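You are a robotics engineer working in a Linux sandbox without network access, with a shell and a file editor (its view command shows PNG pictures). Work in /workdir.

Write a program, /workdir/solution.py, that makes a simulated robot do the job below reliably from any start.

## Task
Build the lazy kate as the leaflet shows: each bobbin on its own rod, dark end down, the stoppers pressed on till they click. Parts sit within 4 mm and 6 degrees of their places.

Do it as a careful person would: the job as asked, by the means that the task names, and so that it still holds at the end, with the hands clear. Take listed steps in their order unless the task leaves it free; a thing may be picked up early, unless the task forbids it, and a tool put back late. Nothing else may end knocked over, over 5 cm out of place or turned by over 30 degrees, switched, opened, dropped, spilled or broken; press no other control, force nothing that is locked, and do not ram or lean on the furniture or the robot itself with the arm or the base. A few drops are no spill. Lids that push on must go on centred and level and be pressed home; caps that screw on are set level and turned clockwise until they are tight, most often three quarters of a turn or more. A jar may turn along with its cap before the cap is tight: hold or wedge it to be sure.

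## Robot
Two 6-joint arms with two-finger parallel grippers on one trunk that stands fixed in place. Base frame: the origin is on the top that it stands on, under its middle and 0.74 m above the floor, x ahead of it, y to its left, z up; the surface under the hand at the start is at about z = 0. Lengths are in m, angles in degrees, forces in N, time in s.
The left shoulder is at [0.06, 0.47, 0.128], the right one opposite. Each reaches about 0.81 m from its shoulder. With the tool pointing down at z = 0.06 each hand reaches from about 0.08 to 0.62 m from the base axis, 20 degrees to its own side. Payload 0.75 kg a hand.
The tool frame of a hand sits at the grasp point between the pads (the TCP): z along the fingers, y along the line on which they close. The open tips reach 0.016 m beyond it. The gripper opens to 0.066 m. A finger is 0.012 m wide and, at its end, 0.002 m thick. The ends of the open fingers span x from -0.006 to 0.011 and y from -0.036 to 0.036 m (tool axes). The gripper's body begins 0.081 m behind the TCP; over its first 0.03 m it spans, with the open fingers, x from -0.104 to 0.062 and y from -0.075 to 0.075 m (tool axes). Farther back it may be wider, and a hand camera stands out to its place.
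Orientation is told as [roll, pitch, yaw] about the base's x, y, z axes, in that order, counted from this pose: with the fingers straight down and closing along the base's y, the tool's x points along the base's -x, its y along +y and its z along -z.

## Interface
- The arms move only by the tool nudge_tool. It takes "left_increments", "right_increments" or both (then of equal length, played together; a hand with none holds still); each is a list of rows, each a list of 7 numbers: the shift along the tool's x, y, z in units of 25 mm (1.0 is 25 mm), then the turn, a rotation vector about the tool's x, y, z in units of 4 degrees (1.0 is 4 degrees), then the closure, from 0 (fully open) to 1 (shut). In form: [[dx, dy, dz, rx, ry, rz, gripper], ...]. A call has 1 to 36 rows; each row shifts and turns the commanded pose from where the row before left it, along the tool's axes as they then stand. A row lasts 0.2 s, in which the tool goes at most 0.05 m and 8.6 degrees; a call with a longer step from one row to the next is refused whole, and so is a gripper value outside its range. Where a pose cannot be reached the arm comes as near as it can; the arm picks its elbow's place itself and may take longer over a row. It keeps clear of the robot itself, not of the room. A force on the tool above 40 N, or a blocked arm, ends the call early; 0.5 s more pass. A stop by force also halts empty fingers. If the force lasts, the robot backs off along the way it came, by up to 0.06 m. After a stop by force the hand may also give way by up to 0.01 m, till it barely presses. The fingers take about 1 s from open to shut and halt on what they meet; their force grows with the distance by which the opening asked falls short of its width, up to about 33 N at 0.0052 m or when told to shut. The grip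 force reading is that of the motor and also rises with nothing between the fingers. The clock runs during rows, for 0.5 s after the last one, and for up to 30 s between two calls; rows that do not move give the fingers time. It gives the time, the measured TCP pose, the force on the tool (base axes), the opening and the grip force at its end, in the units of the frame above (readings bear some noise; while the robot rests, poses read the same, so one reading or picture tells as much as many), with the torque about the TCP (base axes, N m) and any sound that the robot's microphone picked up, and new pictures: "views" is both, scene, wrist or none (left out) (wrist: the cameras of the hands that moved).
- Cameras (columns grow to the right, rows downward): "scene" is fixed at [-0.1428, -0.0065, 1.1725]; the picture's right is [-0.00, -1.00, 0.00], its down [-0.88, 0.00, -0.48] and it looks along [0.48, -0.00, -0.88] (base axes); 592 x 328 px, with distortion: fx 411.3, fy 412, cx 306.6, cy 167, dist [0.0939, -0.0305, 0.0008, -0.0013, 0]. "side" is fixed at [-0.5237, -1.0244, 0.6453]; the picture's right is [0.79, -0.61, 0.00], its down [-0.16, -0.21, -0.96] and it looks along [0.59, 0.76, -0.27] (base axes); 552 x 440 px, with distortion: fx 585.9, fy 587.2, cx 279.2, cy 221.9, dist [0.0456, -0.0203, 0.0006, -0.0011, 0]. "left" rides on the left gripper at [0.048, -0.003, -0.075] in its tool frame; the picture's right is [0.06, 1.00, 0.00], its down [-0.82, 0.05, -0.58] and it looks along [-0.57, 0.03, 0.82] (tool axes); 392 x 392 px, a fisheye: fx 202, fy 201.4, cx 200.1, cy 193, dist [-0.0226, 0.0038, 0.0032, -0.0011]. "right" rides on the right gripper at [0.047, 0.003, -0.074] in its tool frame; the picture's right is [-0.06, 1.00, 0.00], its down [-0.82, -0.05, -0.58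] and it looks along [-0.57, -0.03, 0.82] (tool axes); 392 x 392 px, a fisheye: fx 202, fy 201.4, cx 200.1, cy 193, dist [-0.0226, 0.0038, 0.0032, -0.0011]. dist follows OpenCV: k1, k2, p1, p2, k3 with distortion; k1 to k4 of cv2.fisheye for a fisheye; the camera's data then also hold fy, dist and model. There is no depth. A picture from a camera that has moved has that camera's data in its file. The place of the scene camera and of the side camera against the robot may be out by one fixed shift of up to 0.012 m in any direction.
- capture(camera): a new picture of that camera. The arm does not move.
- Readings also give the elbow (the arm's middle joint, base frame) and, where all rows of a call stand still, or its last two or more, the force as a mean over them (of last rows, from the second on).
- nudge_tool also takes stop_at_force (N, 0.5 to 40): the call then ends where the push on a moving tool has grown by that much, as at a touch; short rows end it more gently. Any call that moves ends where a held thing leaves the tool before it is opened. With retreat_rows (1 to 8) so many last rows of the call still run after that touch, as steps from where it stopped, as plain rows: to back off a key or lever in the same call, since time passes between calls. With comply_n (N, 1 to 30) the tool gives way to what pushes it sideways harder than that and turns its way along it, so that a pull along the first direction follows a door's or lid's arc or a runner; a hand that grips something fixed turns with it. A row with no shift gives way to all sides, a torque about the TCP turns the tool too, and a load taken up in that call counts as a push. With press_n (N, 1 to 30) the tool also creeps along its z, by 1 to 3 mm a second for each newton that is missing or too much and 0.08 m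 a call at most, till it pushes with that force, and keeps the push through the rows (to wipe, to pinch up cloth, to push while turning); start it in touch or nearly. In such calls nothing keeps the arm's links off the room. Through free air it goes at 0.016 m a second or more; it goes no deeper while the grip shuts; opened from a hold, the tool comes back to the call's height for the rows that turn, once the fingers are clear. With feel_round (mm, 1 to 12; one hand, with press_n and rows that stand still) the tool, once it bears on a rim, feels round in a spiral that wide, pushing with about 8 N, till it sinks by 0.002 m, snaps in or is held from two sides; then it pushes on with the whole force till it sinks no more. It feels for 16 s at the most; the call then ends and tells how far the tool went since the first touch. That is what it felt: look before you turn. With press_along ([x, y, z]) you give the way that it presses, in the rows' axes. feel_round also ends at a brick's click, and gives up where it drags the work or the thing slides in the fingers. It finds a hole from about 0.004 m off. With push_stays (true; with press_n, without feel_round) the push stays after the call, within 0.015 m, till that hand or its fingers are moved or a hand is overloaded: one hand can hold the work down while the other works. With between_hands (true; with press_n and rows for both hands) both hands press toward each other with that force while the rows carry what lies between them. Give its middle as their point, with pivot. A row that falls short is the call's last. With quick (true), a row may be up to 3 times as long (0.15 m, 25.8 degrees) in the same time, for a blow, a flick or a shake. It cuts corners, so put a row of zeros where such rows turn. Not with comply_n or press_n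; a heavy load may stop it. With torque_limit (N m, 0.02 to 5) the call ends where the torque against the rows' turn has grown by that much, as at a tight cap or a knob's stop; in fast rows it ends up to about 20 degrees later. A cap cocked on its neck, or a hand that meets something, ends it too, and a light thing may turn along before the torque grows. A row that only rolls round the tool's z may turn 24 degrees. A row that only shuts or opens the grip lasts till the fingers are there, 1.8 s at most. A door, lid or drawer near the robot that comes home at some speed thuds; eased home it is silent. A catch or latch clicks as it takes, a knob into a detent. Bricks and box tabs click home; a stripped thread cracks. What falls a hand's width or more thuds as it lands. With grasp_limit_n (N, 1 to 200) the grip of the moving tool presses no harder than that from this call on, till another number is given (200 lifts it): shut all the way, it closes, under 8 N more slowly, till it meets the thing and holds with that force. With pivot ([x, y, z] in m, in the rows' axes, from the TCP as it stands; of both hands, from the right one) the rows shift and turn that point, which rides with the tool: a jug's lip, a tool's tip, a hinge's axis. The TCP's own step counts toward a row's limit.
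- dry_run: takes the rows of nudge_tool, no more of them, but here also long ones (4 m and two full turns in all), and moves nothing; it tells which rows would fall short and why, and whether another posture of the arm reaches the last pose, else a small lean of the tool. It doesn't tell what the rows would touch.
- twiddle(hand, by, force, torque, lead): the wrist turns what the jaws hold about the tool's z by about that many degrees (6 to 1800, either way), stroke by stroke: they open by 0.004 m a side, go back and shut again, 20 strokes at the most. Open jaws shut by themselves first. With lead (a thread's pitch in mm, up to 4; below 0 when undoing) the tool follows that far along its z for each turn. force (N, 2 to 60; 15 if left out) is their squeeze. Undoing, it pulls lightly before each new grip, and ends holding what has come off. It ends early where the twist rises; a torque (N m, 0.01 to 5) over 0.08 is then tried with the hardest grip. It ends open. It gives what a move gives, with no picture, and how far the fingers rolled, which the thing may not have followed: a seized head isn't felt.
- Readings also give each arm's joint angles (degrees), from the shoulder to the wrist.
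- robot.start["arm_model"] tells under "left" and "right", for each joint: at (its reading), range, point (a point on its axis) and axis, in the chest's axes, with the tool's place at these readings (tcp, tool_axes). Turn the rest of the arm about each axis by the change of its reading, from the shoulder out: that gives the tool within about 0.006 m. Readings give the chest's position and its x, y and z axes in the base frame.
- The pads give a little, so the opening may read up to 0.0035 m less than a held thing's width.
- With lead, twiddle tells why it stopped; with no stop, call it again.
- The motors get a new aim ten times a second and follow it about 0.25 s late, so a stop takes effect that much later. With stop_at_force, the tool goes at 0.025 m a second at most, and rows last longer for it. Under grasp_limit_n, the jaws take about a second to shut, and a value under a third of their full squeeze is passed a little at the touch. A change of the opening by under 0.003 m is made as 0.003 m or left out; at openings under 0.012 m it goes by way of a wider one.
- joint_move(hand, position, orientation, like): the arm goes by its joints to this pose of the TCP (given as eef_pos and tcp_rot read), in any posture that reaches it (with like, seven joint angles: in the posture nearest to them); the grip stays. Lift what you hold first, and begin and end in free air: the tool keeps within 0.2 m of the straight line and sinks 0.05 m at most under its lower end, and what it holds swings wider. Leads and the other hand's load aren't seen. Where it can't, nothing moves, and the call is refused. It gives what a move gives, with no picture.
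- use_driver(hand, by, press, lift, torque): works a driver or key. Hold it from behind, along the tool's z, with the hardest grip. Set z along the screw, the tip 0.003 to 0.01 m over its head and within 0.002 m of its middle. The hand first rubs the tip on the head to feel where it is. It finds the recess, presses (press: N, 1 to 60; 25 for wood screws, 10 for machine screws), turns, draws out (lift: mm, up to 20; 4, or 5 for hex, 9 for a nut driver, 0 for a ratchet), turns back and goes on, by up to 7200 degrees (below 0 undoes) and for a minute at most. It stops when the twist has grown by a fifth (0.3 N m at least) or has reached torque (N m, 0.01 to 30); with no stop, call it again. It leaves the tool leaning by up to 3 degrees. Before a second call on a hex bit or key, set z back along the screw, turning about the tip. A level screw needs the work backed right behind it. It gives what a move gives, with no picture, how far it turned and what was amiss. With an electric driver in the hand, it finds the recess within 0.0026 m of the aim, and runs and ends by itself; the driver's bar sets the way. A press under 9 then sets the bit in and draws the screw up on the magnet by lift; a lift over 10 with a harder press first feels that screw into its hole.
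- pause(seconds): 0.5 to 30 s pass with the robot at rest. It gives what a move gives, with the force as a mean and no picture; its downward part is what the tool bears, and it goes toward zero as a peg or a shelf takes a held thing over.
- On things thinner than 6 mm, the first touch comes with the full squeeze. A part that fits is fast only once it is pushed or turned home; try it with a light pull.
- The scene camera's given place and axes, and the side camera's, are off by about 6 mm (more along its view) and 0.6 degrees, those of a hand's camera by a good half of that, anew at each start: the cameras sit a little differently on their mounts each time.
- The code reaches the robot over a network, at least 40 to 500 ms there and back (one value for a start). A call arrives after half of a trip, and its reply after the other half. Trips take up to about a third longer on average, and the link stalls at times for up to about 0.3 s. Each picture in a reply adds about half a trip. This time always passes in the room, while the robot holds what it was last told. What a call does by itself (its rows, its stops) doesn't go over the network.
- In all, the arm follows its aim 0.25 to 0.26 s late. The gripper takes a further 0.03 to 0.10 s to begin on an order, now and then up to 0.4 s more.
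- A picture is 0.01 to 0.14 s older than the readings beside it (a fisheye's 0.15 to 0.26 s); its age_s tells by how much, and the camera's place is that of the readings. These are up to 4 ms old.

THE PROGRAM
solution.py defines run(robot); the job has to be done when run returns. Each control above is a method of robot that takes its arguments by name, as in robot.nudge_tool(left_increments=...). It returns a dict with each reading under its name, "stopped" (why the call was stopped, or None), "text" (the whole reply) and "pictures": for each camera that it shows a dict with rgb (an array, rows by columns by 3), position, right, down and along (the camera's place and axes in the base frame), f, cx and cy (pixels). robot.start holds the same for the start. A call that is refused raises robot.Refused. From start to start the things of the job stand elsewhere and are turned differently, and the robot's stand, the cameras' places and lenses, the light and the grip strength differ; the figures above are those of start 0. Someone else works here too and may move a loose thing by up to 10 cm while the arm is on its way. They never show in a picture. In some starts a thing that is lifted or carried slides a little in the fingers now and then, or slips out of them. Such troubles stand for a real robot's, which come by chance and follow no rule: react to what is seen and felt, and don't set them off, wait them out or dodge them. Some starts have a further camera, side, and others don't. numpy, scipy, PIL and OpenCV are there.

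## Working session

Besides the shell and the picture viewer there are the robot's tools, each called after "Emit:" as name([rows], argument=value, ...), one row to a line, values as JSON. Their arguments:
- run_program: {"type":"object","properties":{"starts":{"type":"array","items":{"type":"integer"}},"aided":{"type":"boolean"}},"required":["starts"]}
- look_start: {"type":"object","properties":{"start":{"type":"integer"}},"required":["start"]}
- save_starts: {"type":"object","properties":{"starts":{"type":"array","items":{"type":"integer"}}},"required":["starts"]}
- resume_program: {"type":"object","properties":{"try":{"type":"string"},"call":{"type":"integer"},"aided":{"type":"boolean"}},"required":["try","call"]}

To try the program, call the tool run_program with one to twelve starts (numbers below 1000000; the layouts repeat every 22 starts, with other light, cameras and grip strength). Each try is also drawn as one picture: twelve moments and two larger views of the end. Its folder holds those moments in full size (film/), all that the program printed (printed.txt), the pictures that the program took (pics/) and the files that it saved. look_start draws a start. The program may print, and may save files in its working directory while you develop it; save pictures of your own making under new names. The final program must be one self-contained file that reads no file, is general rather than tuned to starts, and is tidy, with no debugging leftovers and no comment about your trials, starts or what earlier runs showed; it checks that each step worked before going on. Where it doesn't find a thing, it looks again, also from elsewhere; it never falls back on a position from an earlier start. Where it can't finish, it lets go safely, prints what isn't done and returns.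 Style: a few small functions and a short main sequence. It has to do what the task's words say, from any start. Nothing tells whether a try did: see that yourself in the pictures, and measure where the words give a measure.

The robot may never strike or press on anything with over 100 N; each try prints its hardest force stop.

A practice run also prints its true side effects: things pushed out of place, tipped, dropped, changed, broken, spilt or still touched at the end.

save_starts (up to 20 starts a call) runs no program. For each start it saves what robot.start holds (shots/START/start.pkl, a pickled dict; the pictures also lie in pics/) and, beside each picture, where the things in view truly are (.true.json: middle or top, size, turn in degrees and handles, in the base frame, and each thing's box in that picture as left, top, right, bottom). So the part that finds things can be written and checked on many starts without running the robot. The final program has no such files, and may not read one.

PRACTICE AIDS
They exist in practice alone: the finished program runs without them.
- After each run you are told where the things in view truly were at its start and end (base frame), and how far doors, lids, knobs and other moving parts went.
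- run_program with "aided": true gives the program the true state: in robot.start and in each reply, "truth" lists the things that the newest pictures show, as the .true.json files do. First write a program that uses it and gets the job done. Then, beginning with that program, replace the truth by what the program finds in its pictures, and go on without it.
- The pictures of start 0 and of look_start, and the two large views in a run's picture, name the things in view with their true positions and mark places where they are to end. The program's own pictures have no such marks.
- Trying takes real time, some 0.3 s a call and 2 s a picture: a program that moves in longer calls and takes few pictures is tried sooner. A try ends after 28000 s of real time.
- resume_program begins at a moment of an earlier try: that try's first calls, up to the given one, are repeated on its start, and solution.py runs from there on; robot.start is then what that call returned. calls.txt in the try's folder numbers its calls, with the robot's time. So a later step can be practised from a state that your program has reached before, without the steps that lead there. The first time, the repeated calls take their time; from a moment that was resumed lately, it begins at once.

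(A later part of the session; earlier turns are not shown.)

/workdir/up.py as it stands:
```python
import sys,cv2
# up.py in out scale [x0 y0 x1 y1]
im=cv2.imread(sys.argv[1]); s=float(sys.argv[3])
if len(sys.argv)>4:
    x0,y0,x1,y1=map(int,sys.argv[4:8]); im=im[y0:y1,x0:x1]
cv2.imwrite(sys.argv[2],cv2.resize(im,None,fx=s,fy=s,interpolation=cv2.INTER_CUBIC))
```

```bash
cd /workdir; python3 - <<'E'
import json,os,pickle
for s in [2,5,10,15,16,20]:
    th={}
    for c in ['scene','side','left','right']:
        p=f'shots/{s}/pics/000_{c}.true.json'
        if os.path.exists(p):
            for t in json.load(open(p))['things']: th[(t['name'],tuple(t['centre']))]=t
    print(s)
    for k,t in th.items():
        if t.get('tilt') or (s==2 and 'pad' not in k[0] and 'rod' not in k[0]): print('   ',t)
for s in range(40):
    if s==28: continue
    d=pickle.load(open(f'shots/{s}/start.pkl','rb'))
    P=d['pictures']
    print(s,list(P),P['left']['f'],P['right']['f'],P['left']['rgb'].shape,P['left']['model'],P.get('side',{}).get('position'),P.get('side',{}).get('f'),d['left_tcp_rot'],d['right_tcp_rot'],d['arm_model']['left']['point'][1])
E
```

```text
2
    {'name': 'spinning bobbin', 'centre': [0.392, -0.246, 0.059], 'size': [0.056, 0.056, 0.1], 'yaw': -54.0, 'tilt': 0, 'foot_top_z': [0.009, 0.109], 'box': [299, 124, 346, 172]}
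    {'name': 'spinning bobbin', 'centre': [0.144, -0.186, 0.05], 'size': [0.056, 0.056, 0.1], 'yaw': -140.0, 'tilt': 0, 'foot_top_z': [0.0, 0.1], 'box': [303, -11, 397, 74]}
    {'name': 'spinning bobbin', 'centre': [0.469, -0.071, 0.054], 'size': [0.056, 0.056, 0.1], 'yaw': 142.0, 'tilt': 11, 'foot_top_z': [-0.002, 0.111], 'box': [351, 154, 386, 193]}
    {'name': 'wooden stopper', 'centre': [0.137, 0.118, 0.013], 'size': [0.026, 0.026, 0.026], 'yaw': 120.0, 'tilt': 0, 'foot_top_z': [0.0, 0.026]}
    {'name': 'wooden stopper', 'centre': [0.184, -0.074, 0.013], 'size': [0.026, 0.026, 0.026], 'yaw': 88.0, 'tilt': 0, 'foot_top_z': [0.0, 0.026], 'box': [365, 50, 385, 72]}
    {'name': 'wooden stopper', 'centre': [0.103, 0.04, 0.013], 'size': [0.026, 0.026, 0.026], 'yaw': 2.0, 'tilt': 0, 'foot_top_z': [0.0, 0.026]}
    {'name': 'napkin basket', 'centre': [0.32, -0.56, 0.025], 'size': [0.32, 0.24, 0.05], 'yaw': -90.0, 'tilt': 0, 'foot_top_z': [0.0, 0.05], 'box': [58, 42, 254, 178]}
    {'name': 'leaflet', 'centre': [0.521, 0.065, 0.473], 'size': [0.42, 0.11, 0.297], 'yaw': -89.0, 'tilt': 0, 'foot_top_z': [0.324, 0.621]}
    {'name': 'lazy kate base', 'centre': [0.325, 0.07, 0.024], 'size': [0.26, 0.09, 0.03], 'yaw': -90.0, 'tilt': 0, 'foot_top_z': [0.009, 0.039], 'box': [360, 86, 422, 152]}
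    {'name': 'lazy kate board', 'centre': [0.325, 0.07, 0.016], 'size': [0.67, 0.23, 0.031], 'yaw': -90.0, 'tilt': 0, 'foot_top_z': [0.0, 0.031], 'box': [278, 32, 424, 173]}
5
    {'name': 'spinning bobbin', 'centre': [0.401, -0.339, 0.026], 'size': [0.056, 0.056, 0.1], 'yaw': -12.0, 'tilt': 90, 'foot_top_z': [-0.011, 0.062], 'box': [230, 129, 285, 160]}
10
    {'name': 'spinning bobbin', 'centre': [0.383, -0.299, 0.054], 'size': [0.056, 0.056, 0.1], 'yaw': 124.0, 'tilt': 10, 'foot_top_z': [-0.002, 0.11], 'box': [284, 125, 323, 166]}
    {'name': 'spinning bobbin', 'centre': [0.471, -0.012, 0.054], 'size': [0.056, 0.056, 0.1], 'yaw': 8.0, 'tilt': 10, 'foot_top_z': [-0.001, 0.109], 'box': [369, 162, 396, 188]}
    {'name': 'wooden stopper', 'centre': [0.151, 0.136, 0.012], 'size': [0.026, 0.026, 0.026], 'yaw': -156.0, 'tilt': 94, 'foot_top_z': [-0.004, 0.029]}
15
    {'name': 'wooden stopper', 'centre': [0.137, 0.147, 0.013], 'size': [0.026, 0.026, 0.026], 'yaw': 91.0, 'tilt': 88, 'foot_top_z': [-0.004, 0.029]}
16
    {'name': 'spinning bobbin', 'centre': [0.47, 0.075, 0.054], 'size': [0.056, 0.056, 0.1], 'yaw': 128.0, 'tilt': 10, 'foot_top_z': [-0.002, 0.111], 'box': [227, 188, 270, 254]}
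    {'name': 'wooden stopper', 'centre': [0.158, -0.023, 0.013], 'size': [0.026, 0.026, 0.026], 'yaw': 90.0, 'tilt': 180, 'foot_top_z': [0.0, 0.026], 'box': [171, 9, 193, 28]}
20
    {'name': 'spinning bobbin', 'centre': [0.452, -0.178, 0.058], 'size': [0.056, 0.056, 0.1], 'yaw': 86.0, 'tilt': 11, 'foot_top_z': [0.003, 0.113], 'box': [317, 152, 330, 158]}
    {'name': 'spinning bobbin', 'centre': [0.144, -0.172, 0.026], 'size': [0.056, 0.056, 0.1], 'yaw': -77.0, 'tilt': 90, 'foot_top_z': [-0.011, 0.062], 'box': [302, 2, 367, 75]}
0 ['scene', 'right', 'left', 'side'] 202.0 202.0 (392, 392, 3) fisheye [-0.5237 -1.0244  0.6453] 585.9 [0.1, 0.7, 0.0] [-0.2, 0.6, -0.3] [0.06, 0.47, 0.0]
1 ['scene', 'right', 'left', 'side'] 202.0 202.0 (392, 392, 3) fisheye [-0.6523 -1.3458  0.8896] 585.9 [0.1, 0.7, 0.0] [0.0, 0.7, 0.2] [0.06, 0.47, 0.0]
2 ['scene', 'right', 'left', 'side'] 202.0 202.0 (392, 392, 3) fisheye [-0.4969 -1.0669  0.6569] 585.9 [0.3, 0.7, 0.0] [0.1, 0.7, 0.2] [0.06, 0.47, 0.0]
3 ['scene', 'right', 'left', 'side'] 202.0 202.0 (392, 392, 3) fisheye [-0.5553 -0.9988  0.6798] 585.9 [0.3, 0.6, -0.1] [-0.1, 0.7, -0.1] [0.06, 0.47, 0.0]
4 ['scene', 'right', 'left', 'side'] 202.0 202.0 (392, 392, 3) fisheye [-0.4465 -0.7098  0.4975] 480.4 [0.3, 0.7, 0.0] [0.1, 0.8, -0.2] [0.06, 0.47, 0.0]
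5 ['scene', 'right', 'left', 'side'] 202.0 202.0 (392, 392, 3) fisheye [ 0.0705 -1.228   0.7455] 585.9 [0.0, 0.7, 0.0] [-0.1, 0.7, -0.2] [0.06, 0.47, 0.0]
6 ['scene', 'right', 'left', 'side'] 202.0 202.0 (392, 392, 3) fisheye [-0.3463  0.6305  0.5309] 479.3 [0.5, 0.6, 0.0] [-0.1, 0.7, -0.1] [0.06, 0.47, 0.0]
7 ['scene', 'right', 'left', 'side'] 202.0 202.0 (392, 392, 3) fisheye [-0.5229 -1.0455  0.7106] 585.9 [0.2, 0.6, 0.0] [-0.1, 0.6, -0.1] [0.06, 0.47, 0.0]
8 ['scene', 'right', 'left', 'side'] 202.0 202.0 (392, 392, 3) fisheye [ 0.0172 -0.8647  0.5687] 516.2 [0.1, 0.7, 0.0] [-0.1, 0.6, -0.2] [0.06, 0.47, 0.0]
9 ['scene', 'right', 'left', 'side'] 202.0 202.0 (392, 392, 3) fisheye [-0.4198  0.5881  0.6182] 496.4 [0.5, 0.5, 0.0] [-0.1, 0.6, 0.2] [0.06, 0.47, 0.0]
10 ['scene', 'right', 'left', 'side'] 202.0 202.0 (392, 392, 3) fisheye [-0.4526 -1.1187  0.4857] 585.9 [0.3, 0.5, 0.0] [0.1, 0.6, 0.1] [0.06, 0.47, 0.0]
11 ['scene', 'right', 'left', 'side'] 202.0 202.0 (392, 392, 3) fisheye [0.0999 0.8569 0.5795] 381.6 [0.4, 0.6, -0.1] [-0.1, 0.7, 0.1] [0.06, 0.47, 0.0]
12 ['scene', 'right', 'left', 'side'] 202.0 202.0 (392, 392, 3) fisheye [-0.3997 -0.716   0.5801] 479.7 [0.3, 0.7, -0.1] [-0.1, 0.7, 0.2] [0.06, 0.47, 0.0]
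13 ['scene', 'right', 'left', 'side'] 202.0 202.0 (392, 392, 3) fisheye [-0.4405 -1.1635  0.5186] 585.9 [0.4, 0.5, 0.0] [-0.1, 0.6, -0.2] [0.06, 0.47, 0.0]
14 ['scene', 'right', 'left', 'side'] 202.0 202.0 (392, 392, 3) fisheye [-0.4141 -0.6575  0.5513] 464.5 [0.0, 0.8, 0.0] [-0.1, 0.7, 0.1] [0.06, 0.47, 0.0]
15 ['scene', 'right', 'left', 'side'] 202.0 202.0 (392, 392, 3) fisheye [-0.4855 -1.0093  0.7906] 585.9 [0.3, 0.6, 0.0] [0.1, 0.8, 0.0] [0.06, 0.47, 0.0]
16 ['scene', 'right', 'left', 'side'] 202.0 202.0 (392, 392, 3) fisheye [-0.5373 -0.9423  0.6733] 585.9 [0.3, 0.7, -0.2] [-0.8, 0.5, 0.2] [0.06, 0.47, 0.0]
17 ['scene', 'right', 'left', 'side'] 202.0 202.0 (392, 392, 3) fisheye [-0.2749 -0.6445  0.5895] 500.8 [0.3, 0.6, 0.0] [-1.1, 0.5, 0.1] [0.06, 0.47, 0.0]
18 ['scene', 'right', 'left', 'side'] 202.0 202.0 (392, 392, 3) fisheye [0.276  0.8955 0.4569] 365.1 [0.2, 0.5, 0.1] [-0.1, 0.7, -0.1] [0.06, 0.47, 0.0]
19 ['scene', 'right', 'left', 'side'] 202.0 202.0 (392, 392, 3) fisheye [ 0.1159 -0.9511  0.5033] 529.3 [0.4, 0.6, 0.0] [-0.1, 0.6, 0.2] [0.06, 0.47, 0.0]
20 ['scene', 'right', 'left', 'side'] 202.0 202.0 (392, 392, 3) fisheye [ 0.4886 -0.9107  0.5105] 523.7 [0.4, 0.6, 0.0] [-0.1, 0.6, 0.2] [0.06, 0.47, 0.0]
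21 ['scene', 'right', 'left', 'side'] 202.0 202.0 (392, 392, 3) fisheye [-0.6902 -0.93    0.6289] 585.9 [0.2, 0.6, 0.0] [0.1, 0.6, -0.3] [0.06, 0.47, 0.0]
22 ['scene', 'right', 'left', 'side'] 202.0 202.0 (392, 392, 3) fisheye [-0.4576 -1.0841  0.6587] 585.9 [0.3, 0.7, -0.1] [-0.1, 0.6, -0.2] [0.06, 0.47, 0.0]
23 ['scene', 'right', 'left', 'side'] 202.0 202.0 (392, 392, 3) fisheye [0.5539 0.7881 0.5894] 382.4 [0.1, 0.6, 0.0] [0.0, 0.7, 0.2] [0.06, 0.47, 0.0]
24 ['scene', 'right', 'left', 'side'] 202.0 202.0 (392, 392, 3) fisheye [ 0.1759 -1.2609  0.5726] 585.9 [0.2, 0.6, 0.1] [0.1, 0.7, 0.2] [0.06, 0.47, 0.0]
25 ['scene', 'right', 'left', 'side'] 202.0 202.0 (392, 392, 3) fisheye [-0.4086 -0.6487  0.5491] 463.6 [0.0, 0.7, -0.1] [-0.1, 0.7, -0.1] [0.06, 0.47, 0.0]
26 ['scene', 'right', 'left', 'side'] 202.0 202.0 (392, 392, 3) fisheye [-0.7385 -1.4077  0.5446] 585.9 [0.2, 0.7, 0.0] [0.1, 0.7, -0.2] [0.06, 0.47, 0.0]
27 ['scene', 'right', 'left', 'side'] 202.0 202.0 (392, 392, 3) fisheye [-0.3375 -0.7549  0.5637] 492.2 [0.1, 0.8, -0.1] [-0.1, 0.7, -0.2] [0.06, 0.47, 0.0]
29 ['scene', 'right', 'left', 'side'] 202.0 202.0 (392, 392, 3) fisheye [0.0262 0.8542 0.6064] 389.4 [0.0, 0.6, 0.0] [-0.1, 0.6, -0.1] [0.06, 0.47, 0.0]
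30 ['scene', 'right', 'left', 'side'] 202.0 202.0 (392, 392, 3) fisheye [-0.5918 -0.957   0.4785] 585.9 [0.1, 0.7, 0.1] [-0.1, 0.6, -0.2] [0.06, 0.47, 0.0]
31 ['scene', 'right', 'left', 'side'] 202.0 202.0 (392, 392, 3) fisheye [0.103  0.8365 0.6383] 377.4 [0.5, 0.5, 0.1] [-0.1, 0.6, 0.2] [0.06, 0.47, 0.0]
32 ['scene', 'right', 'left', 'side'] 202.0 202.0 (392, 392, 3) fisheye [-0.4327 -1.0947  0.4995] 585.9 [0.0, 0.5, 0.1] [0.1, 0.6, 0.1] [0.06, 0.47, 0.0]
33 ['scene', 'right', 'left', 'side'] 202.0 202.0 (392, 392, 3) fisheye [-0.2556 -0.7779  0.5275] 482.0 [0.1, 0.8, 0.0] [-0.1, 0.7, 0.1] [0.06, 0.47, 0.0]
34 ['scene', 'right', 'left', 'side'] 202.0 202.0 (392, 392, 3) fisheye [-0.4266 -0.7103  0.5331] 476.7 [0.3, 0.6, 0.0] [-0.1, 0.7, 0.2] [0.06, 0.47, 0.0]
35 ['scene', 'right', 'left', 'side'] 202.0 202.0 (392, 392, 3) fisheye [-0.602  -1.0477  0.5709] 585.9 [0.3, 0.5, 0.0] [-0.1, 0.6, -0.2] [0.06, 0.47, 0.0]
36 ['scene', 'right', 'left', 'side'] 202.0 202.0 (392, 392, 3) fisheye [-0.4202 -0.6994  0.4926] 475.5 [0.1, 0.9, 0.0] [-0.1, 0.7, 0.1] [0.06, 0.47, 0.0]
37 ['scene', 'right', 'left', 'side'] 202.0 202.0 (392, 392, 3) fisheye [-0.0617  1.1478  0.7354] 559.9 [0.4, 0.6, 0.0] [0.1, 0.8, 0.0] [0.06, 0.47, 0.0]
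38 ['scene', 'right', 'left', 'side'] 202.0 202.0 (392, 392, 3) fisheye [ 0.0195 -0.9349  0.5298] 491.4 [0.4, 0.5, 0.0] [-0.1, 0.7, 0.0] [0.06, 0.47, 0.0]
39 ['scene', 'right', 'left', 'side'] 202.0 202.0 (392, 392, 3) fisheye [-0.6259 -0.8953  0.748 ] 585.9 [0.3, 0.7, 0.0] [-0.1, 0.7, 0.1] [0.06, 0.47, 0.0]
```

View /workdir/runs/003_start20/pics/000_scene.png

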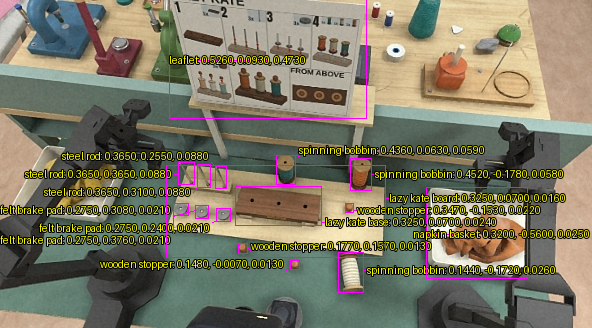

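```bash
cd /workdir; python3 up.py shots/20/pics/000_side.png v/a.png 2.5;python3 up.py shots/18/pics/000_side.png v/b.png 2.5; python3 up.py shots/6/pics/000_side.png v/c.png 2.5; python3 up.py shots/16/pics/000_right.png v/d.png 3
```

```text
(no output)
```

View /workdir/v/a.png

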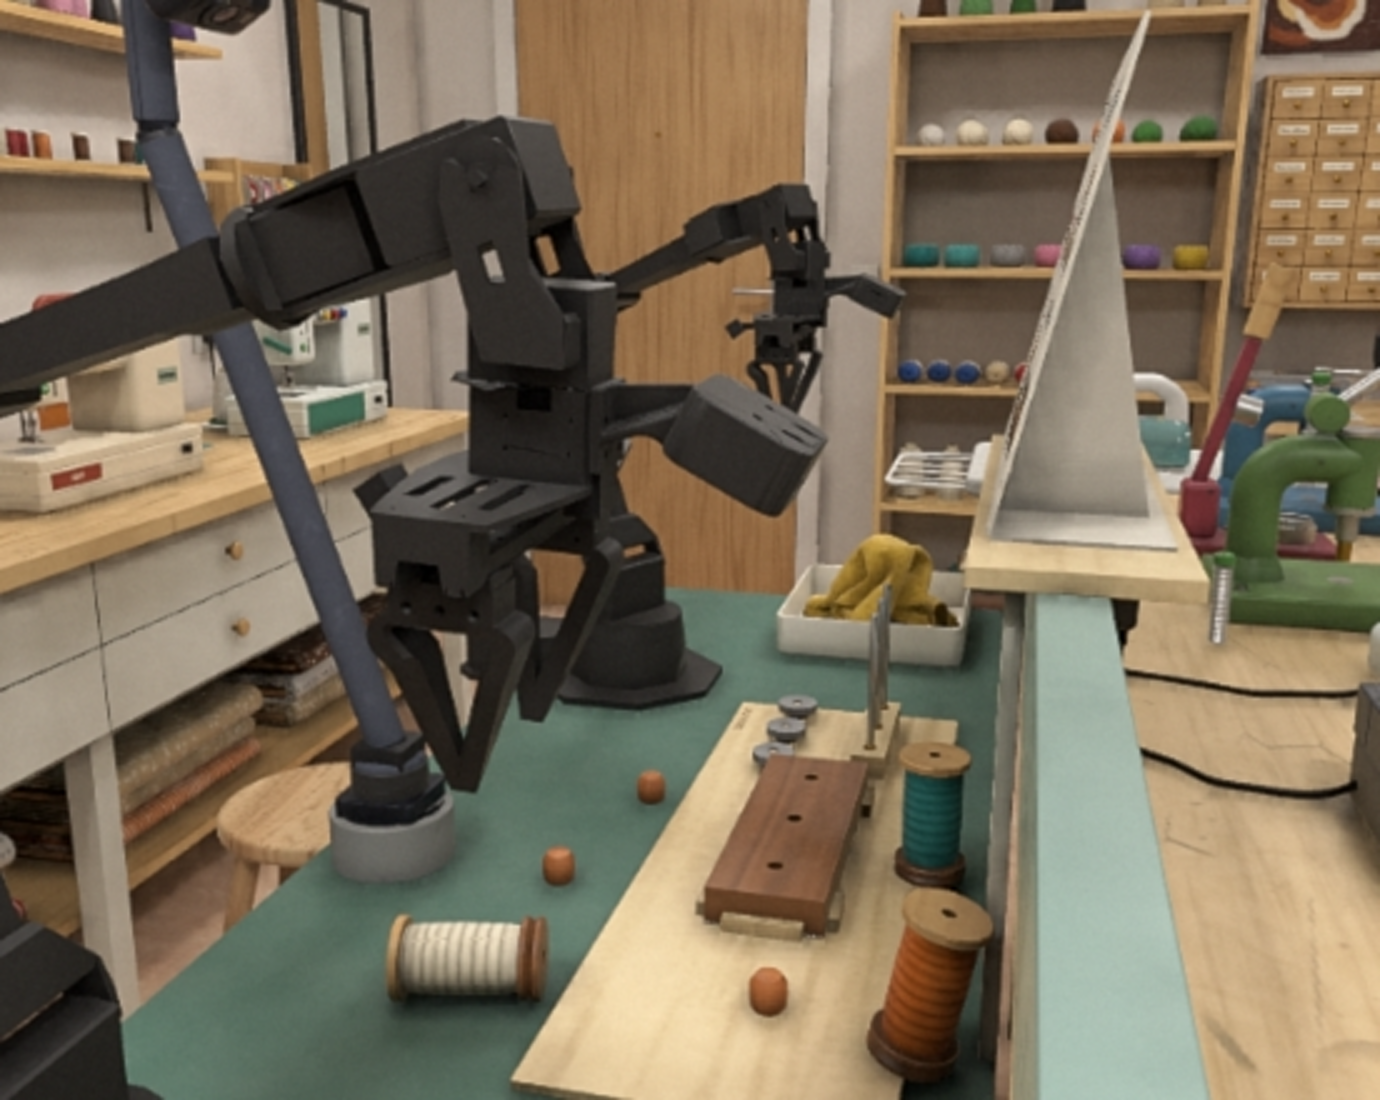

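View /workdir/v/b.png

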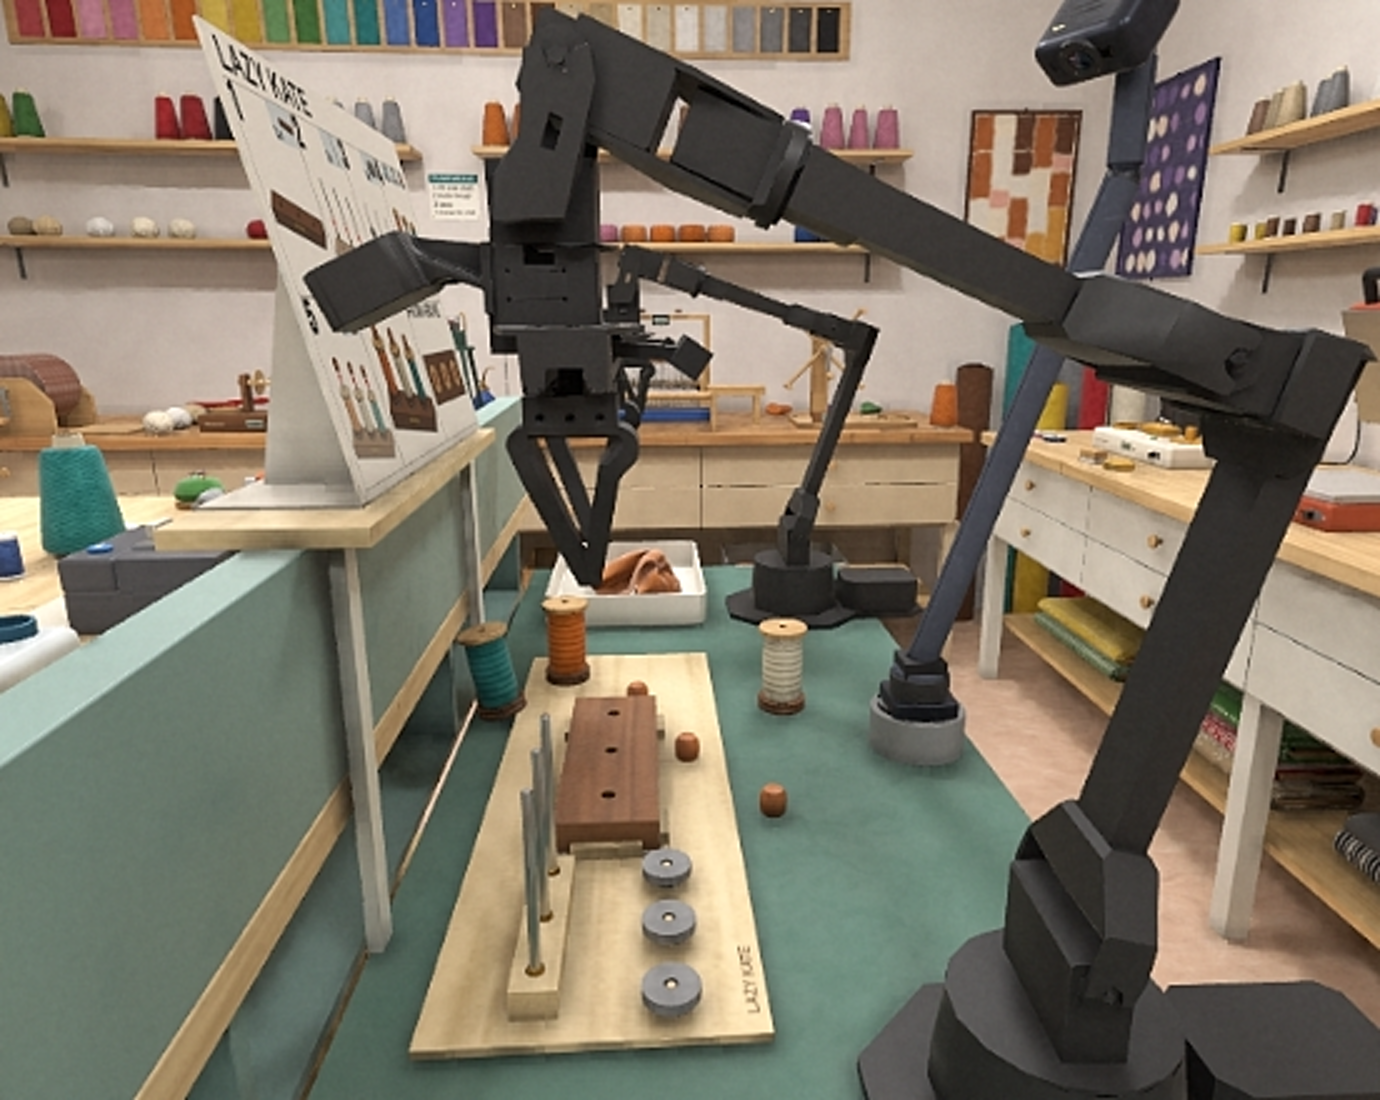

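View /workdir/v/d.png

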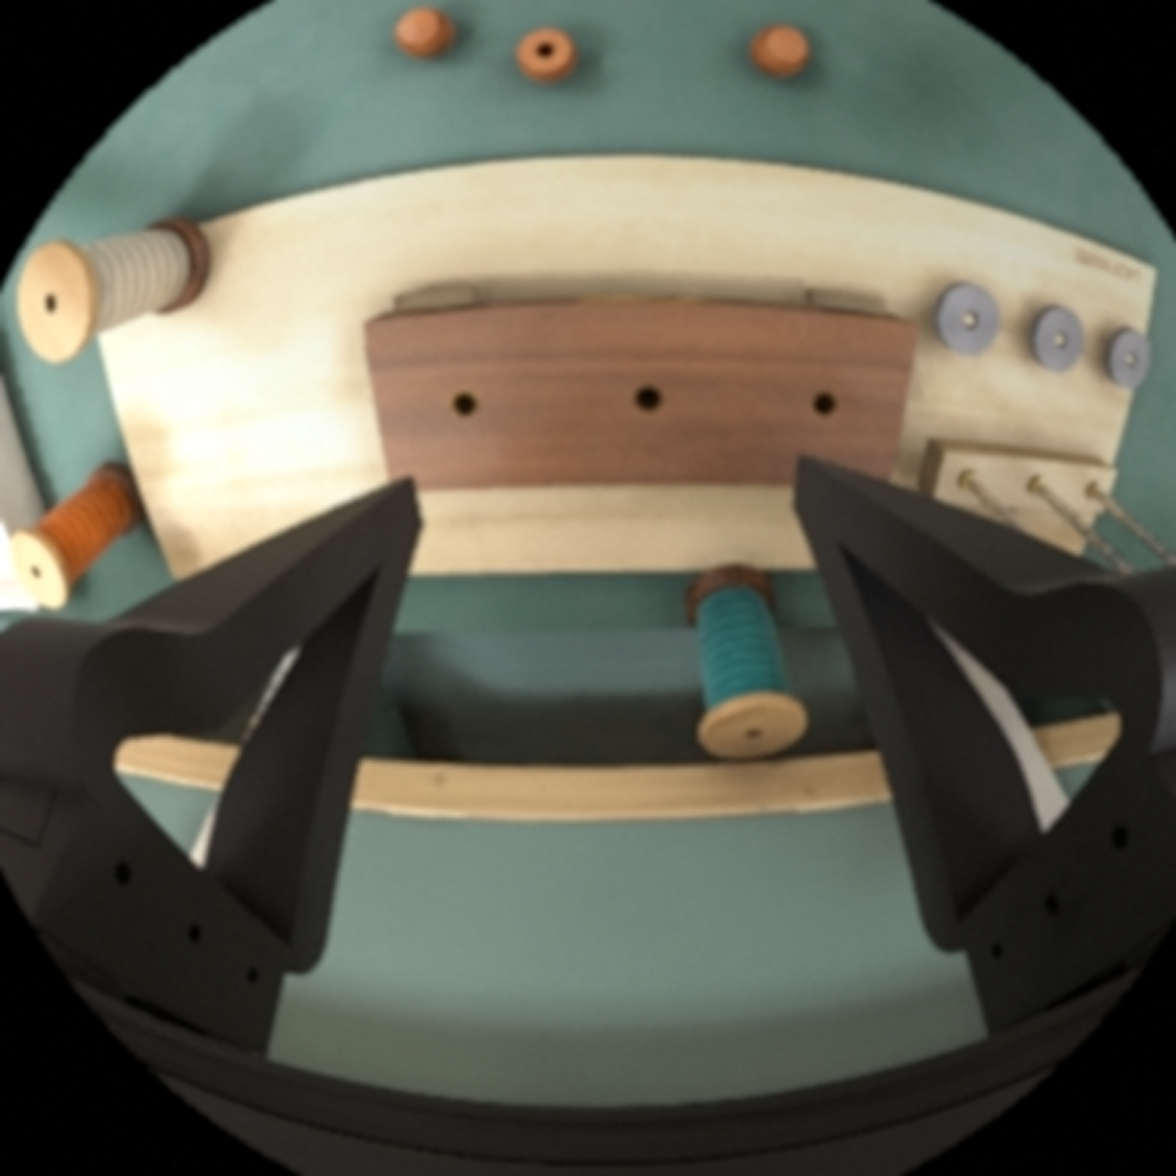

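```bash
cd /workdir; cat > solution.py <<'E'
import numpy as np, pickle, os, time, sys
from scipy.spatial.transform import Rotation as Rot
R0=np.diag([-1.,1,-1])
def rot(rpy): return Rot.from_euler('xyz',rpy,degrees=True).as_matrix()@R0
LOG=[]
def run(robot):
    print(os.getcwd(),os.listdir('.'),os.path.exists('/workdir/up.py'),os.cpu_count(),sys.version)
    def rec(tag,r,h='left'):
        LOG.append((tag,r)); print(tag,r['time'],r[h+'_eef_pos'],r[h+'_tcp_rot'],r[h+'_wrist_force'],r[h+'_grip_width'],r['stopped'],round(time.time()-t0,1)); return r
    t0=time.time()
    r=rec('jm',robot.joint_move(hand='left',position=[0.28,0.15,0.25],orientation=[0,-20,-56]))
    print(r['text'])
    r=rec('cap',robot.nudge_tool(left_increments=[[0]*7],views='wrist'))
    print(r['text'])
    for i in range(3): rec('zero',robot.nudge_tool(left_increments=[[0]*7],views='none'))
    for ax in range(3):
        for s in [1,1,1,1,1,-1,-1,-1,-1,-1,-1,-1,-1,1,1,1]:
            row=[0]*7; row[ax]=s*0.04
            rec(f'ax{ax} {s}',robot.nudge_tool(left_increments=[row],views='none'))
    for p,o in [([0.28,0.15,0.20],[0,-45,-56]),([0.30,0.10,0.12],[0,-30,-56]),([0.30,0.10,0.10],[0,0,-56]),([0.30,0.10,0.22],[0,-45,-56]),([0.30,0.28,0.22],[0,-10,-40]),([0.24,0.33,0.10],[0,-30,-40]),([0.22,0.33,0.07],[0,-45,-40]),([0.28,0.36,0.12],[0,-45,-20]),([0.25,0.40,0.25],[0,-20,-40])]:
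        r=rec('jm'+str(p)+str(o),robot.joint_move(hand='left',position=p,orientation=o))
        r=rec('cap',robot.capture(camera='left'))
    for p,o in [([0.25,-0.2,0.25],[0,-20,56]),([0.28,-0.05,0.22],[0,-45,60]),([0.30,0.05,0.24],[0,-60,64]),([0.2,-0.1,0.2],[0,-30,60]),([0.15,-0.02,0.06],[0,-35,75]),([0.15,-0.02,0.2],[0,-35,75]),([0.33,-0.12,0.2],[0,-45,0])]:
        r=rec('jm'+str(p)+str(o),robot.joint_move(hand='right',position=p,orientation=o),'right')
        r=rec('cap',robot.capture(camera='right'),'right')
    for g in [0.25,0.5,0.75,1]:
        r=rec('grip%s'%g,robot.nudge_tool(right_increments=[[0]*6+[g]],views='wrist'),'right')
    print(robot.dry_run(right_increments=[[0,0,20,0,0,0,0]]))
    pickle.dump(LOG,open('log.pkl','wb'))
E
```

```text
(no output)
```

Emit:
run_program(starts=[1], aided=true)

```text
start 1: the program crashed; ended at 48 s after 55 calls; force stops 0; side effects: none; picture: runs/004_start1/film.png
truly, at the start (base frame, m): steel rod middle [0.365, 0.255, 0.088], turned -90.0 degrees; felt brake pad middle [0.275, 0.24, 0.021], turned -90.0 degrees; spinning bobbin middle [0.336, -0.258, 0.059], turned 51.0 degrees; steel rod middle [0.365, 0.31, 0.088], turned -90.0 degrees; felt brake pad middle [0.275, 0.308, 0.021], turned -90.0 degrees; spinning bobbin middle [0.223, -0.082, 0.059], turned 11.0 degrees; steel rod middle [0.365, 0.365, 0.088], turned -90.0 degrees; felt brake pad middle [0.275, 0.376, 0.021], turned -90.0 degrees; spinning bobbin middle [0.421, -0.085, 0.059], turned 88.0 degrees; wooden stopper middle [0.134, 0.159, 0.013], turned 68.0 degrees; wooden stopper middle [0.146, 0.035, 0.013], turned -14.0 degrees; wooden stopper middle [0.3, -0.106, 0.022], turned 107.0 degrees; napkin basket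 middle [0.32, -0.56, 0.025], turned -90.0 degrees; yellow t-shirt middle [0.324, 0.734, 0.039], its own corners (two of the hem, then the upper outer ends) [[0.265, 0.728, 0.006], [0.306, 0.733, 0.005], [0.361, 0.636, 0.005], [0.278, 0.81, 0.005]], the middle of its top edge [0.417, 0.727, 0.005], 20% lying open; shirt basket middle [0.32, 0.732, 0.025], turned -90.0 degrees; snap tube middle [0.77, 0.515, 0.326], turned -153.0 degrees
truly, at the end (base frame, m): steel rod middle [0.365, 0.255, 0.088], turned -90.0 degrees; felt brake pad middle [0.275, 0.24, 0.021], turned -90.0 degrees; spinning bobbin middle [0.336, -0.258, 0.059], turned 51.0 degrees; steel rod middle [0.365, 0.31, 0.088], turned -90.0 degrees; felt brake pad middle [0.275, 0.308, 0.021], turned -90.0 degrees; spinning bobbin middle [0.223, -0.082, 0.059], turned 11.0 degrees; steel rod middle [0.365, 0.365, 0.088], turned -90.0 degrees; felt brake pad middle [0.275, 0.376, 0.021], turned -90.0 degrees; spinning bobbin middle [0.421, -0.085, 0.059], turned 88.0 degrees; wooden stopper middle [0.134, 0.159, 0.013], turned 68.0 degrees; wooden stopper middle [0.146, 0.035, 0.013], turned -14.0 degrees; wooden stopper middle [0.3, -0.106, 0.022], turned 107.0 degrees; lazy kate base middle [0.325, 0.07, 0.024], turned -90.0 degrees; lazy kate board middle [0.325, 0.07, 0.016], turned -90.0 degrees; napkin basket middle [0.32, -0.56, 0.025], turned -90.0 degrees; leaflet middle [0.52, 0.07, 0.473], turned -91.0 degrees
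1 30.1 [0.2788, 0.1492, 0.2425] [-0.2, -18.8, -55.8] [1.0, 0.3, -0.9] 0.066 None 16.2
ax1 1 30.9 [0.2786, 0.1491, 0.2425] [-0.2, -18.8, -55.8] [0.4, 0.1, -0.7] 0.066 None 16.6
ax1 1 31.8 [0.2785, 0.1491, 0.2425] [-0.1, -18.8, -55.8] [0.0, -2.1, 0.8] 0.066 None 17.2
ax1 1 32.6 [0.2786, 0.1492, 0.2425] [-0.1, -18.8, -56.0] [0.2, -2.4, 1.6] 0.066 None 17.6
ax2 1 33.5 [0.2789, 0.1494, 0.2425] [-0.1, -18.8, -56.0] [0.4, 1.0, 0.3] 0.066 None 18.0
ax2 1 34.3 [0.279, 0.1494, 0.2425] [-0.1, -18.8, -56.0] [0.8, -0.3, 1.2] 0.066 None 18.4
ax2 1 35.2 [0.2798, 0.149, 0.2426] [0.0, -19.0, -56.0] [-0.3, -1.7, 2.1] 0.066 None 18.8
ax2 1 36.0 [0.28, 0.1488, 0.2423] [0.0, -19.1, -56.0] [0.5, -1.0, 2.7] 0.066 None 19.2
ax2 1 36.9 [0.28, 0.1487, 0.2413] [0.0, -19.1, -56.0] [0.2, -0.5, 1.4] 0.066 None 19.8
ax2 -1 37.7 [0.28, 0.1488, 0.2412] [0.0, -19.1, -56.0] [0.3, -0.2, 0.5] 0.066 None 20.3
ax2 -1 38.6 [0.2803, 0.149, 0.2411] [0.0, -19.1, -56.0] [-0.8, -0.5, -0.2] 0.066 None 20.7
ax2 -1 39.4 [0.2802, 0.1493, 0.241] [0.0, -19.0, -56.0] [-0.5, 1.7, -0.8] 0.066 None 21.1
ax2 -1 40.3 [0.28, 0.1497, 0.2409] [0.0, -18.8, -56.0] [-1.2, 0.6, -1.2] 0.066 None 21.5
ax2 -1 41.1 [0.2795, 0.1502, 0.2408] [0.0, -18.7, -56.0] [0.1, 0.8, -2.8] 0.066 None 22.0
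ax2 -1 42.0 [0.2793, 0.1506, 0.2408] [0.0, -18.5, -56.0] [-0.1, -0.1, -0.5] 0.066 None 22.5
ax2 -1 42.9 [0.2788, 0.1512, 0.2408] [0.0, -18.4, -56.0] [0.0, 0.5, -1.9] 0.066 None 23.0
ax2 -1 43.7 [0.2789, 0.151, 0.2419] [0.0, -18.4, -56.0] [-1.0, 0.7, -2.9] 0.066 None 23.4
ax2 1 44.6 [0.2789, 0.151, 0.2421] [0.0, -18.4, -56.0] [-0.6, -0.2, -0.9] 0.066 None 23.8
ax2 1 45.4 [0.2789, 0.1509, 0.2422] [0.0, -18.4, -56.0] [-0.4, 0.2, -0.7] 0.066 None 24.2
ax2 1 46.3 [0.279, 0.1507, 0.2423] [0.0, -18.5, -56.0] [1.4, -1.4, 0.4] 0.066 None 24.6
jm[0.28, 0.15, 0.2][0, -45, -56] 48.0 [0.2802, 0.1496, 0.1908] [0.0, -43.4, -56.1] [1.8, -4.0, 1.3] 0.066 None 25.7
Traceback (most recent call last):
  File "solution.py", line 22, in run
    r=rec('cap',robot.capture(camera='left'))
  File "solution.py", line 9, in rec
    LOG.append((tag,r)); print(tag,r['time'],r[h+'_eef_pos'],r[h+'_tcp_rot'],r[h+'_wrist_force'],r[h+'_grip_width'],r['stopped'],round(time.time()-t0,1)); return r
                                   ~^^^^^^^^
KeyError: 'time'
```

```bash
cd /workdir; ls -R runs/004_start1 | head -40; cut -c1-150 runs/004_start1/printed.txt | head -75; head -5 runs/004_start1/calls.txt
```

```text
runs/004_start1:
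calls.txt
film
film.png
pics
printed.txt
solution.py

runs/004_start1/film:
00_0s.png
01_5s.png
02_10s.png
03_16s.png
04_21s.png
05_26s.png
06_26s.png
07_31s.png
08_36s.png
09_41s.png
10_46s.png
11_48s.png

runs/004_start1/pics:
000_left.json
000_left.png
000_right.json
000_right.png
000_scene.json
000_scene.png
000_side.json
000_side.png
002_left.json
002_left.png
064_left.json
064_left.png
/workdir/runs/004_start1 ['.link', 'solution.py', 'printed.txt', 'pics'] True 2 3.13.15 (main, Aug  5 2026, 12:25:43) [GCC 15.3.0]
jm 1.8 [0.2795, 0.1512, 0.2479] [-0.1, -19.4, -55.7] [0.1, 0.6, 1.3] 0.066 None 1.1
time: 1.8
left_eef_pos: [0.2795, 0.1512, 0.2479]
left_tcp_rot: [-0.1, -19.4, -55.7]
left_wrist_force: [0.1, 0.6, 1.3]
left_wrist_torque: [0.07, 0.1, -0.03]
left_grip_width: 0.066
left_gripper_force: 0.0
left_joint angles: [55.3, -7.3, 0.0, 96.7, 0.2, 71.3, -0.5]
left_elbow: [0.0719, 0.4529, 0.4329]
right_eef_pos: [0.3007, -0.47, 0.3249]
right_tcp_rot: [0.0, 0.7, 0.2]
right_wrist_force: [-1.3, -0.1, -1.2]
right_wrist_torque: [0.02, -0.08, 0.03]
right_grip_width: 0.066
right_gripper_force: 0.0
right_joint angles: [0.0, -19.1, 0.0, 90.9, 0.0, 109.0, -0.2]
right_elbow: [0.0179, -0.4701, 0.4308]
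chest position: [0.0, 0.0001, 0.1279]
chest axes: [[1.0, 0.0, 0.0], [0.0, 1.0, 0.0], [0.0, 0.0, 1.0]]
cap 2.7 [0.2797, 0.1512, 0.2477] [0.0, -19.4, -55.8] [0.6, 1.0, 1.6] 0.066 None 1.9
time: 2.7
left_eef_pos: [0.2797, 0.1512, 0.2477]
left_tcp_rot: [0.0, -19.4, -55.8]
left_wrist_force: [0.6, 1.0, 1.6]
left_mean force: [-0.11, 0.56, 1.41]
left_wrist_torque: [0.1, 0.1, -0.01]
left_grip_width: 0.066
left_gripper_force: 0.0
left_joint angles: [55.3, -7.3, 0.0, 96.7, 0.2, 71.2, -0.5]
left_elbow: [0.0719, 0.4529, 0.4329]
right_eef_pos: [0.3007, -0.47, 0.3249]
right_tcp_rot: [0.0, 0.7, 0.2]
right_wrist_force: [-0.6, 0.7, -1.3]
right_mean force: [-0.79, 0.0, -0.13]
right_wrist_torque: [0.02, -0.07, 0.02]
right_grip_width: 0.066
right_gripper_force: 0.1
right_joint angles: [0.0, -19.1, 0.0, 90.9, 0.0, 109.0, -0.2]
right_elbow: [0.0179, -0.4701, 0.4308]
left joints allow a turn about the tool's z of: [170.0, -170.0]
chest position: [0.0, 0.0001, 0.1279]
chest axes: [[1.0, 0.0, 0.0], [0.0, 1.0, 0.0], [0.0, 0.0, 1.0]]
zero 3.6 [0.2797, 0.1512, 0.2475] [0.0, -19.4, -55.8] [0.9, 0.4, 1.2] 0.066 None 2.4
zero 4.5 [0.2799, 0.1513, 0.2472] [0.0, -19.3, -55.8] [-0.2, 0.7, 0.7] 0.066 None 2.8
zero 5.3 [0.2799, 0.1513, 0.2471] [0.0, -19.3, -55.8] [0.0, 0.5, 1.1] 0.066 None 3.2
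ax0 1 6.2 [0.2799, 0.1513, 0.2469] [0.0, -19.3, -55.8] [0.3, -0.6, 2.3] 0.066 None 3.7
ax0 1 7.0 [0.2794, 0.152, 0.2451] [0.0, -19.0, -55.7] [1.3, -1.2, 1.9] 0.066 None 4.1
ax0 1 7.9 [0.279, 0.1526, 0.2429] [0.0, -18.9, -55.7] [1.7, -2.6, 1.3] 0.066 None 4.5
ax0 1 8.7 [0.2787, 0.1529, 0.2419] [0.0, -18.7, -55.7] [1.6, -2.5, 1.7] 0.066 None 4.9
ax0 1 9.6 [0.2786, 0.1533, 0.2412] [0.0, -18.7, -55.8] [2.3, -2.2, 1.8] 0.066 None 5.3
ax0 -1 10.4 [0.2786, 0.1533, 0.2412] [0.0, -18.7, -55.8] [0.0, -1.0, -0.1] 0.066 None 5.8
ax0 -1 11.3 [0.2784, 0.1532, 0.2413] [0.0, -18.7, -55.7] [0.7, -0.1, -0.5] 0.066 None 6.6
ax0 -1 12.1 [0.2784, 0.1532, 0.2414] [0.0, -18.7, -55.7] [-0.7, 1.1, -1.4] 0.066 None 7.0
ax0 -1 13.0 [0.2784, 0.1524, 0.2422] [0.0, -18.8, -55.7] [-2.1, 2.5, -1.1] 0.066 None 7.4
ax0 -1 13.8 [0.2791, 0.1523, 0.2432] [0.0, -18.9, -55.7] [-0.9, 2.9, -3.0] 0.066 None 7.8
ax0 -1 14.7 [0.2796, 0.151, 0.244] [0.0, -19.1, -55.7] [-2.0, 2.4, -1.9] 0.066 None 8.2
ax0 -1 15.6 [0.2803, 0.1498, 0.2444] [0.0, -19.1, -55.7] [-1.5, 3.3, -2.1] 0.066 None 8.6
ax0 -1 16.4 [0.2807, 0.1492, 0.2437] [0.0, -19.0, -55.7] [-2.5, 2.0, -2.4] 0.066 None 9.2
ax0 1 17.2 [0.2807, 0.1492, 0.2437] [0.0, -19.0, -55.7] [-0.4, 0.8, -0.1] 0.066 None 9.7
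ax0 1 18.1 [0.2807, 0.1492, 0.2437] [0.0, -19.0, -55.7] [-0.6, 0.7, -0.1] 0.066 None 10.1
ax0 1 19.0 [0.2807, 0.1492, 0.2436] [0.0, -19.0, -55.7] [1.5, -2.1, 1.1] 0.066 None 10.5
ax1 1 19.8 [0.2806, 0.1493, 0.2434] [0.0, -19.0, -55.8] [0.8, -2.2, 1.3] 0.066 None 10.9
ax1 1 20.7 [0.2816, 0.1499, 0.243] [0.1, -18.9, -55.9] [1.1, -1.9, 0.7] 0.066 None 11.3
ax1 1 21.5 [0.2819, 0.1502, 0.2429] [0.2, -18.9, -55.9] [0.2, -1.8, 0.2] 0.066 None 11.9
ax1 1 22.4 [0.2827, 0.1511, 0.2426] [0.2, -18.9, -56.0] [2.3, -3.1, 1.7] 0.066 None 12.3
ax1 1 23.2 [0.2834, 0.1516, 0.2427] [0.1, -18.8, -56.1] [1.2, -1.1, 0.2] 0.066 None 12.7
ax1 -1 24.1 [0.2836, 0.1518, 0.2427] [0.0, -18.8, -56.1] [0.8, -1.5, 0.5] 0.066 None 13.1
ax1 -1 24.9 [0.2835, 0.1519, 0.2426] [0.0, -18.8, -56.0] [1.0, -1.5, 0.8] 0.066 None 13.6
ax1 -1 25.8 [0.2834, 0.1519, 0.2426] [0.0, -18.8, -55.9] [1.1, -1.8, 0.4] 0.066 None 14.0
ax1 -1 26.6 [0.2817, 0.1507, 0.2426] [-0.1, -18.8, -55.9] [0.6, -0.7, 0.3] 0.066 None 14.5
ax1 -1 27.5 [0.2806, 0.15, 0.2426] [-0.2, -18.8, -55.8] [0.6, -1.1, 0.3] 0.066 None 15.0
ax1 -1 28.4 [0.2796, 0.1494, 0.2425] [-0.2, -18.8, -55.8] [1.5, -2.3, 1.5] 0.066 None 15.4
ax1 -1 29.2 [0.2793, 0.1493, 0.2425] [-0.2, -18.8, -55.8] [0.9, -1.2, 1.0] 0.066 None 15.8
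1 1.8 s joint_move
2 2.7 s nudge_tool
3 3.6 s nudge_tool
4 4.5 s nudge_tool
5 5.3 s nudge_tool
```

```bash
cd /workdir; cat > solution.py <<'E'
import numpy as np, pickle, os, time, sys
LOG=[]
def run(robot):
    def rec(tag,r,h='left'):
        LOG.append((tag,r)); print(tag,r['time'],r[h+'_eef_pos'],r[h+'_tcp_rot'],r[h+'_wrist_force'],r[h+'_grip_width'],r['stopped'],round(time.time()-t0,1)); return r
    t0=time.time()
    for p,o in [([0.28,0.15,0.20],[0,-45,-56]),([0.30,0.10,0.12],[0,-30,-56]),([0.30,0.10,0.10],[0,0,-56]),([0.30,0.10,0.22],[0,-45,-56]),([0.30,0.28,0.22],[0,-10,-40]),([0.24,0.33,0.10],[0,-30,-40]),([0.22,0.33,0.07],[0,-45,-40]),([0.28,0.36,0.12],[0,-45,-20]),([0.25,0.40,0.25],[0,-20,-40])]:
        r=robot.joint_move(hand='left',position=p,orientation=o)
        r=rec('jm'+str(p)+str(o),robot.nudge_tool(left_increments=[[0]*7],views='wrist'))
    for p,o in [([0.25,-0.2,0.25],[0,-20,56]),([0.28,-0.05,0.22],[0,-45,60]),([0.30,0.05,0.24],[0,-60,64]),([0.2,-0.1,0.2],[0,-30,60]),([0.15,-0.02,0.2],[0,-35,75]),([0.14,0.0,0.05],[0,-35,80]),([0.15,-0.02,0.2],[0,-35,75]),([0.33,-0.12,0.2],[0,-45,0])]:
        r=robot.joint_move(hand='right',position=p,orientation=o)
        r=rec('jm'+str(p)+str(o),robot.nudge_tool(right_increments=[[0]*7],views='wrist'),'right')
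    for g in [0.25,0.5,0.75,1]:
        r=rec('grip%s'%g,robot.nudge_tool(right_increments=[[0]*6+[g]],views='wrist'),'right')
    print(robot.dry_run(right_increments=[[0,0,20,0,0,0,0]]))
    for i in range(10): rec('zero',robot.nudge_tool(right_increments=[[0]*7],views='none'),'right')
    for i in range(6):
        rec('fw',robot.nudge_tool(right_increments=[[0,0,-1,0,0,0,0]]*2,views='none'),'right')
        rec('bk',robot.nudge_tool(right_increments=[[0,0,1,0,0,0,0]]*2,views='none'),'right')
    c=robot.capture(camera='scene'); print(c.keys(), c['text'])
    pickle.dump(LOG,open('log.pkl','wb'))
E
```

```text
(no output)
```

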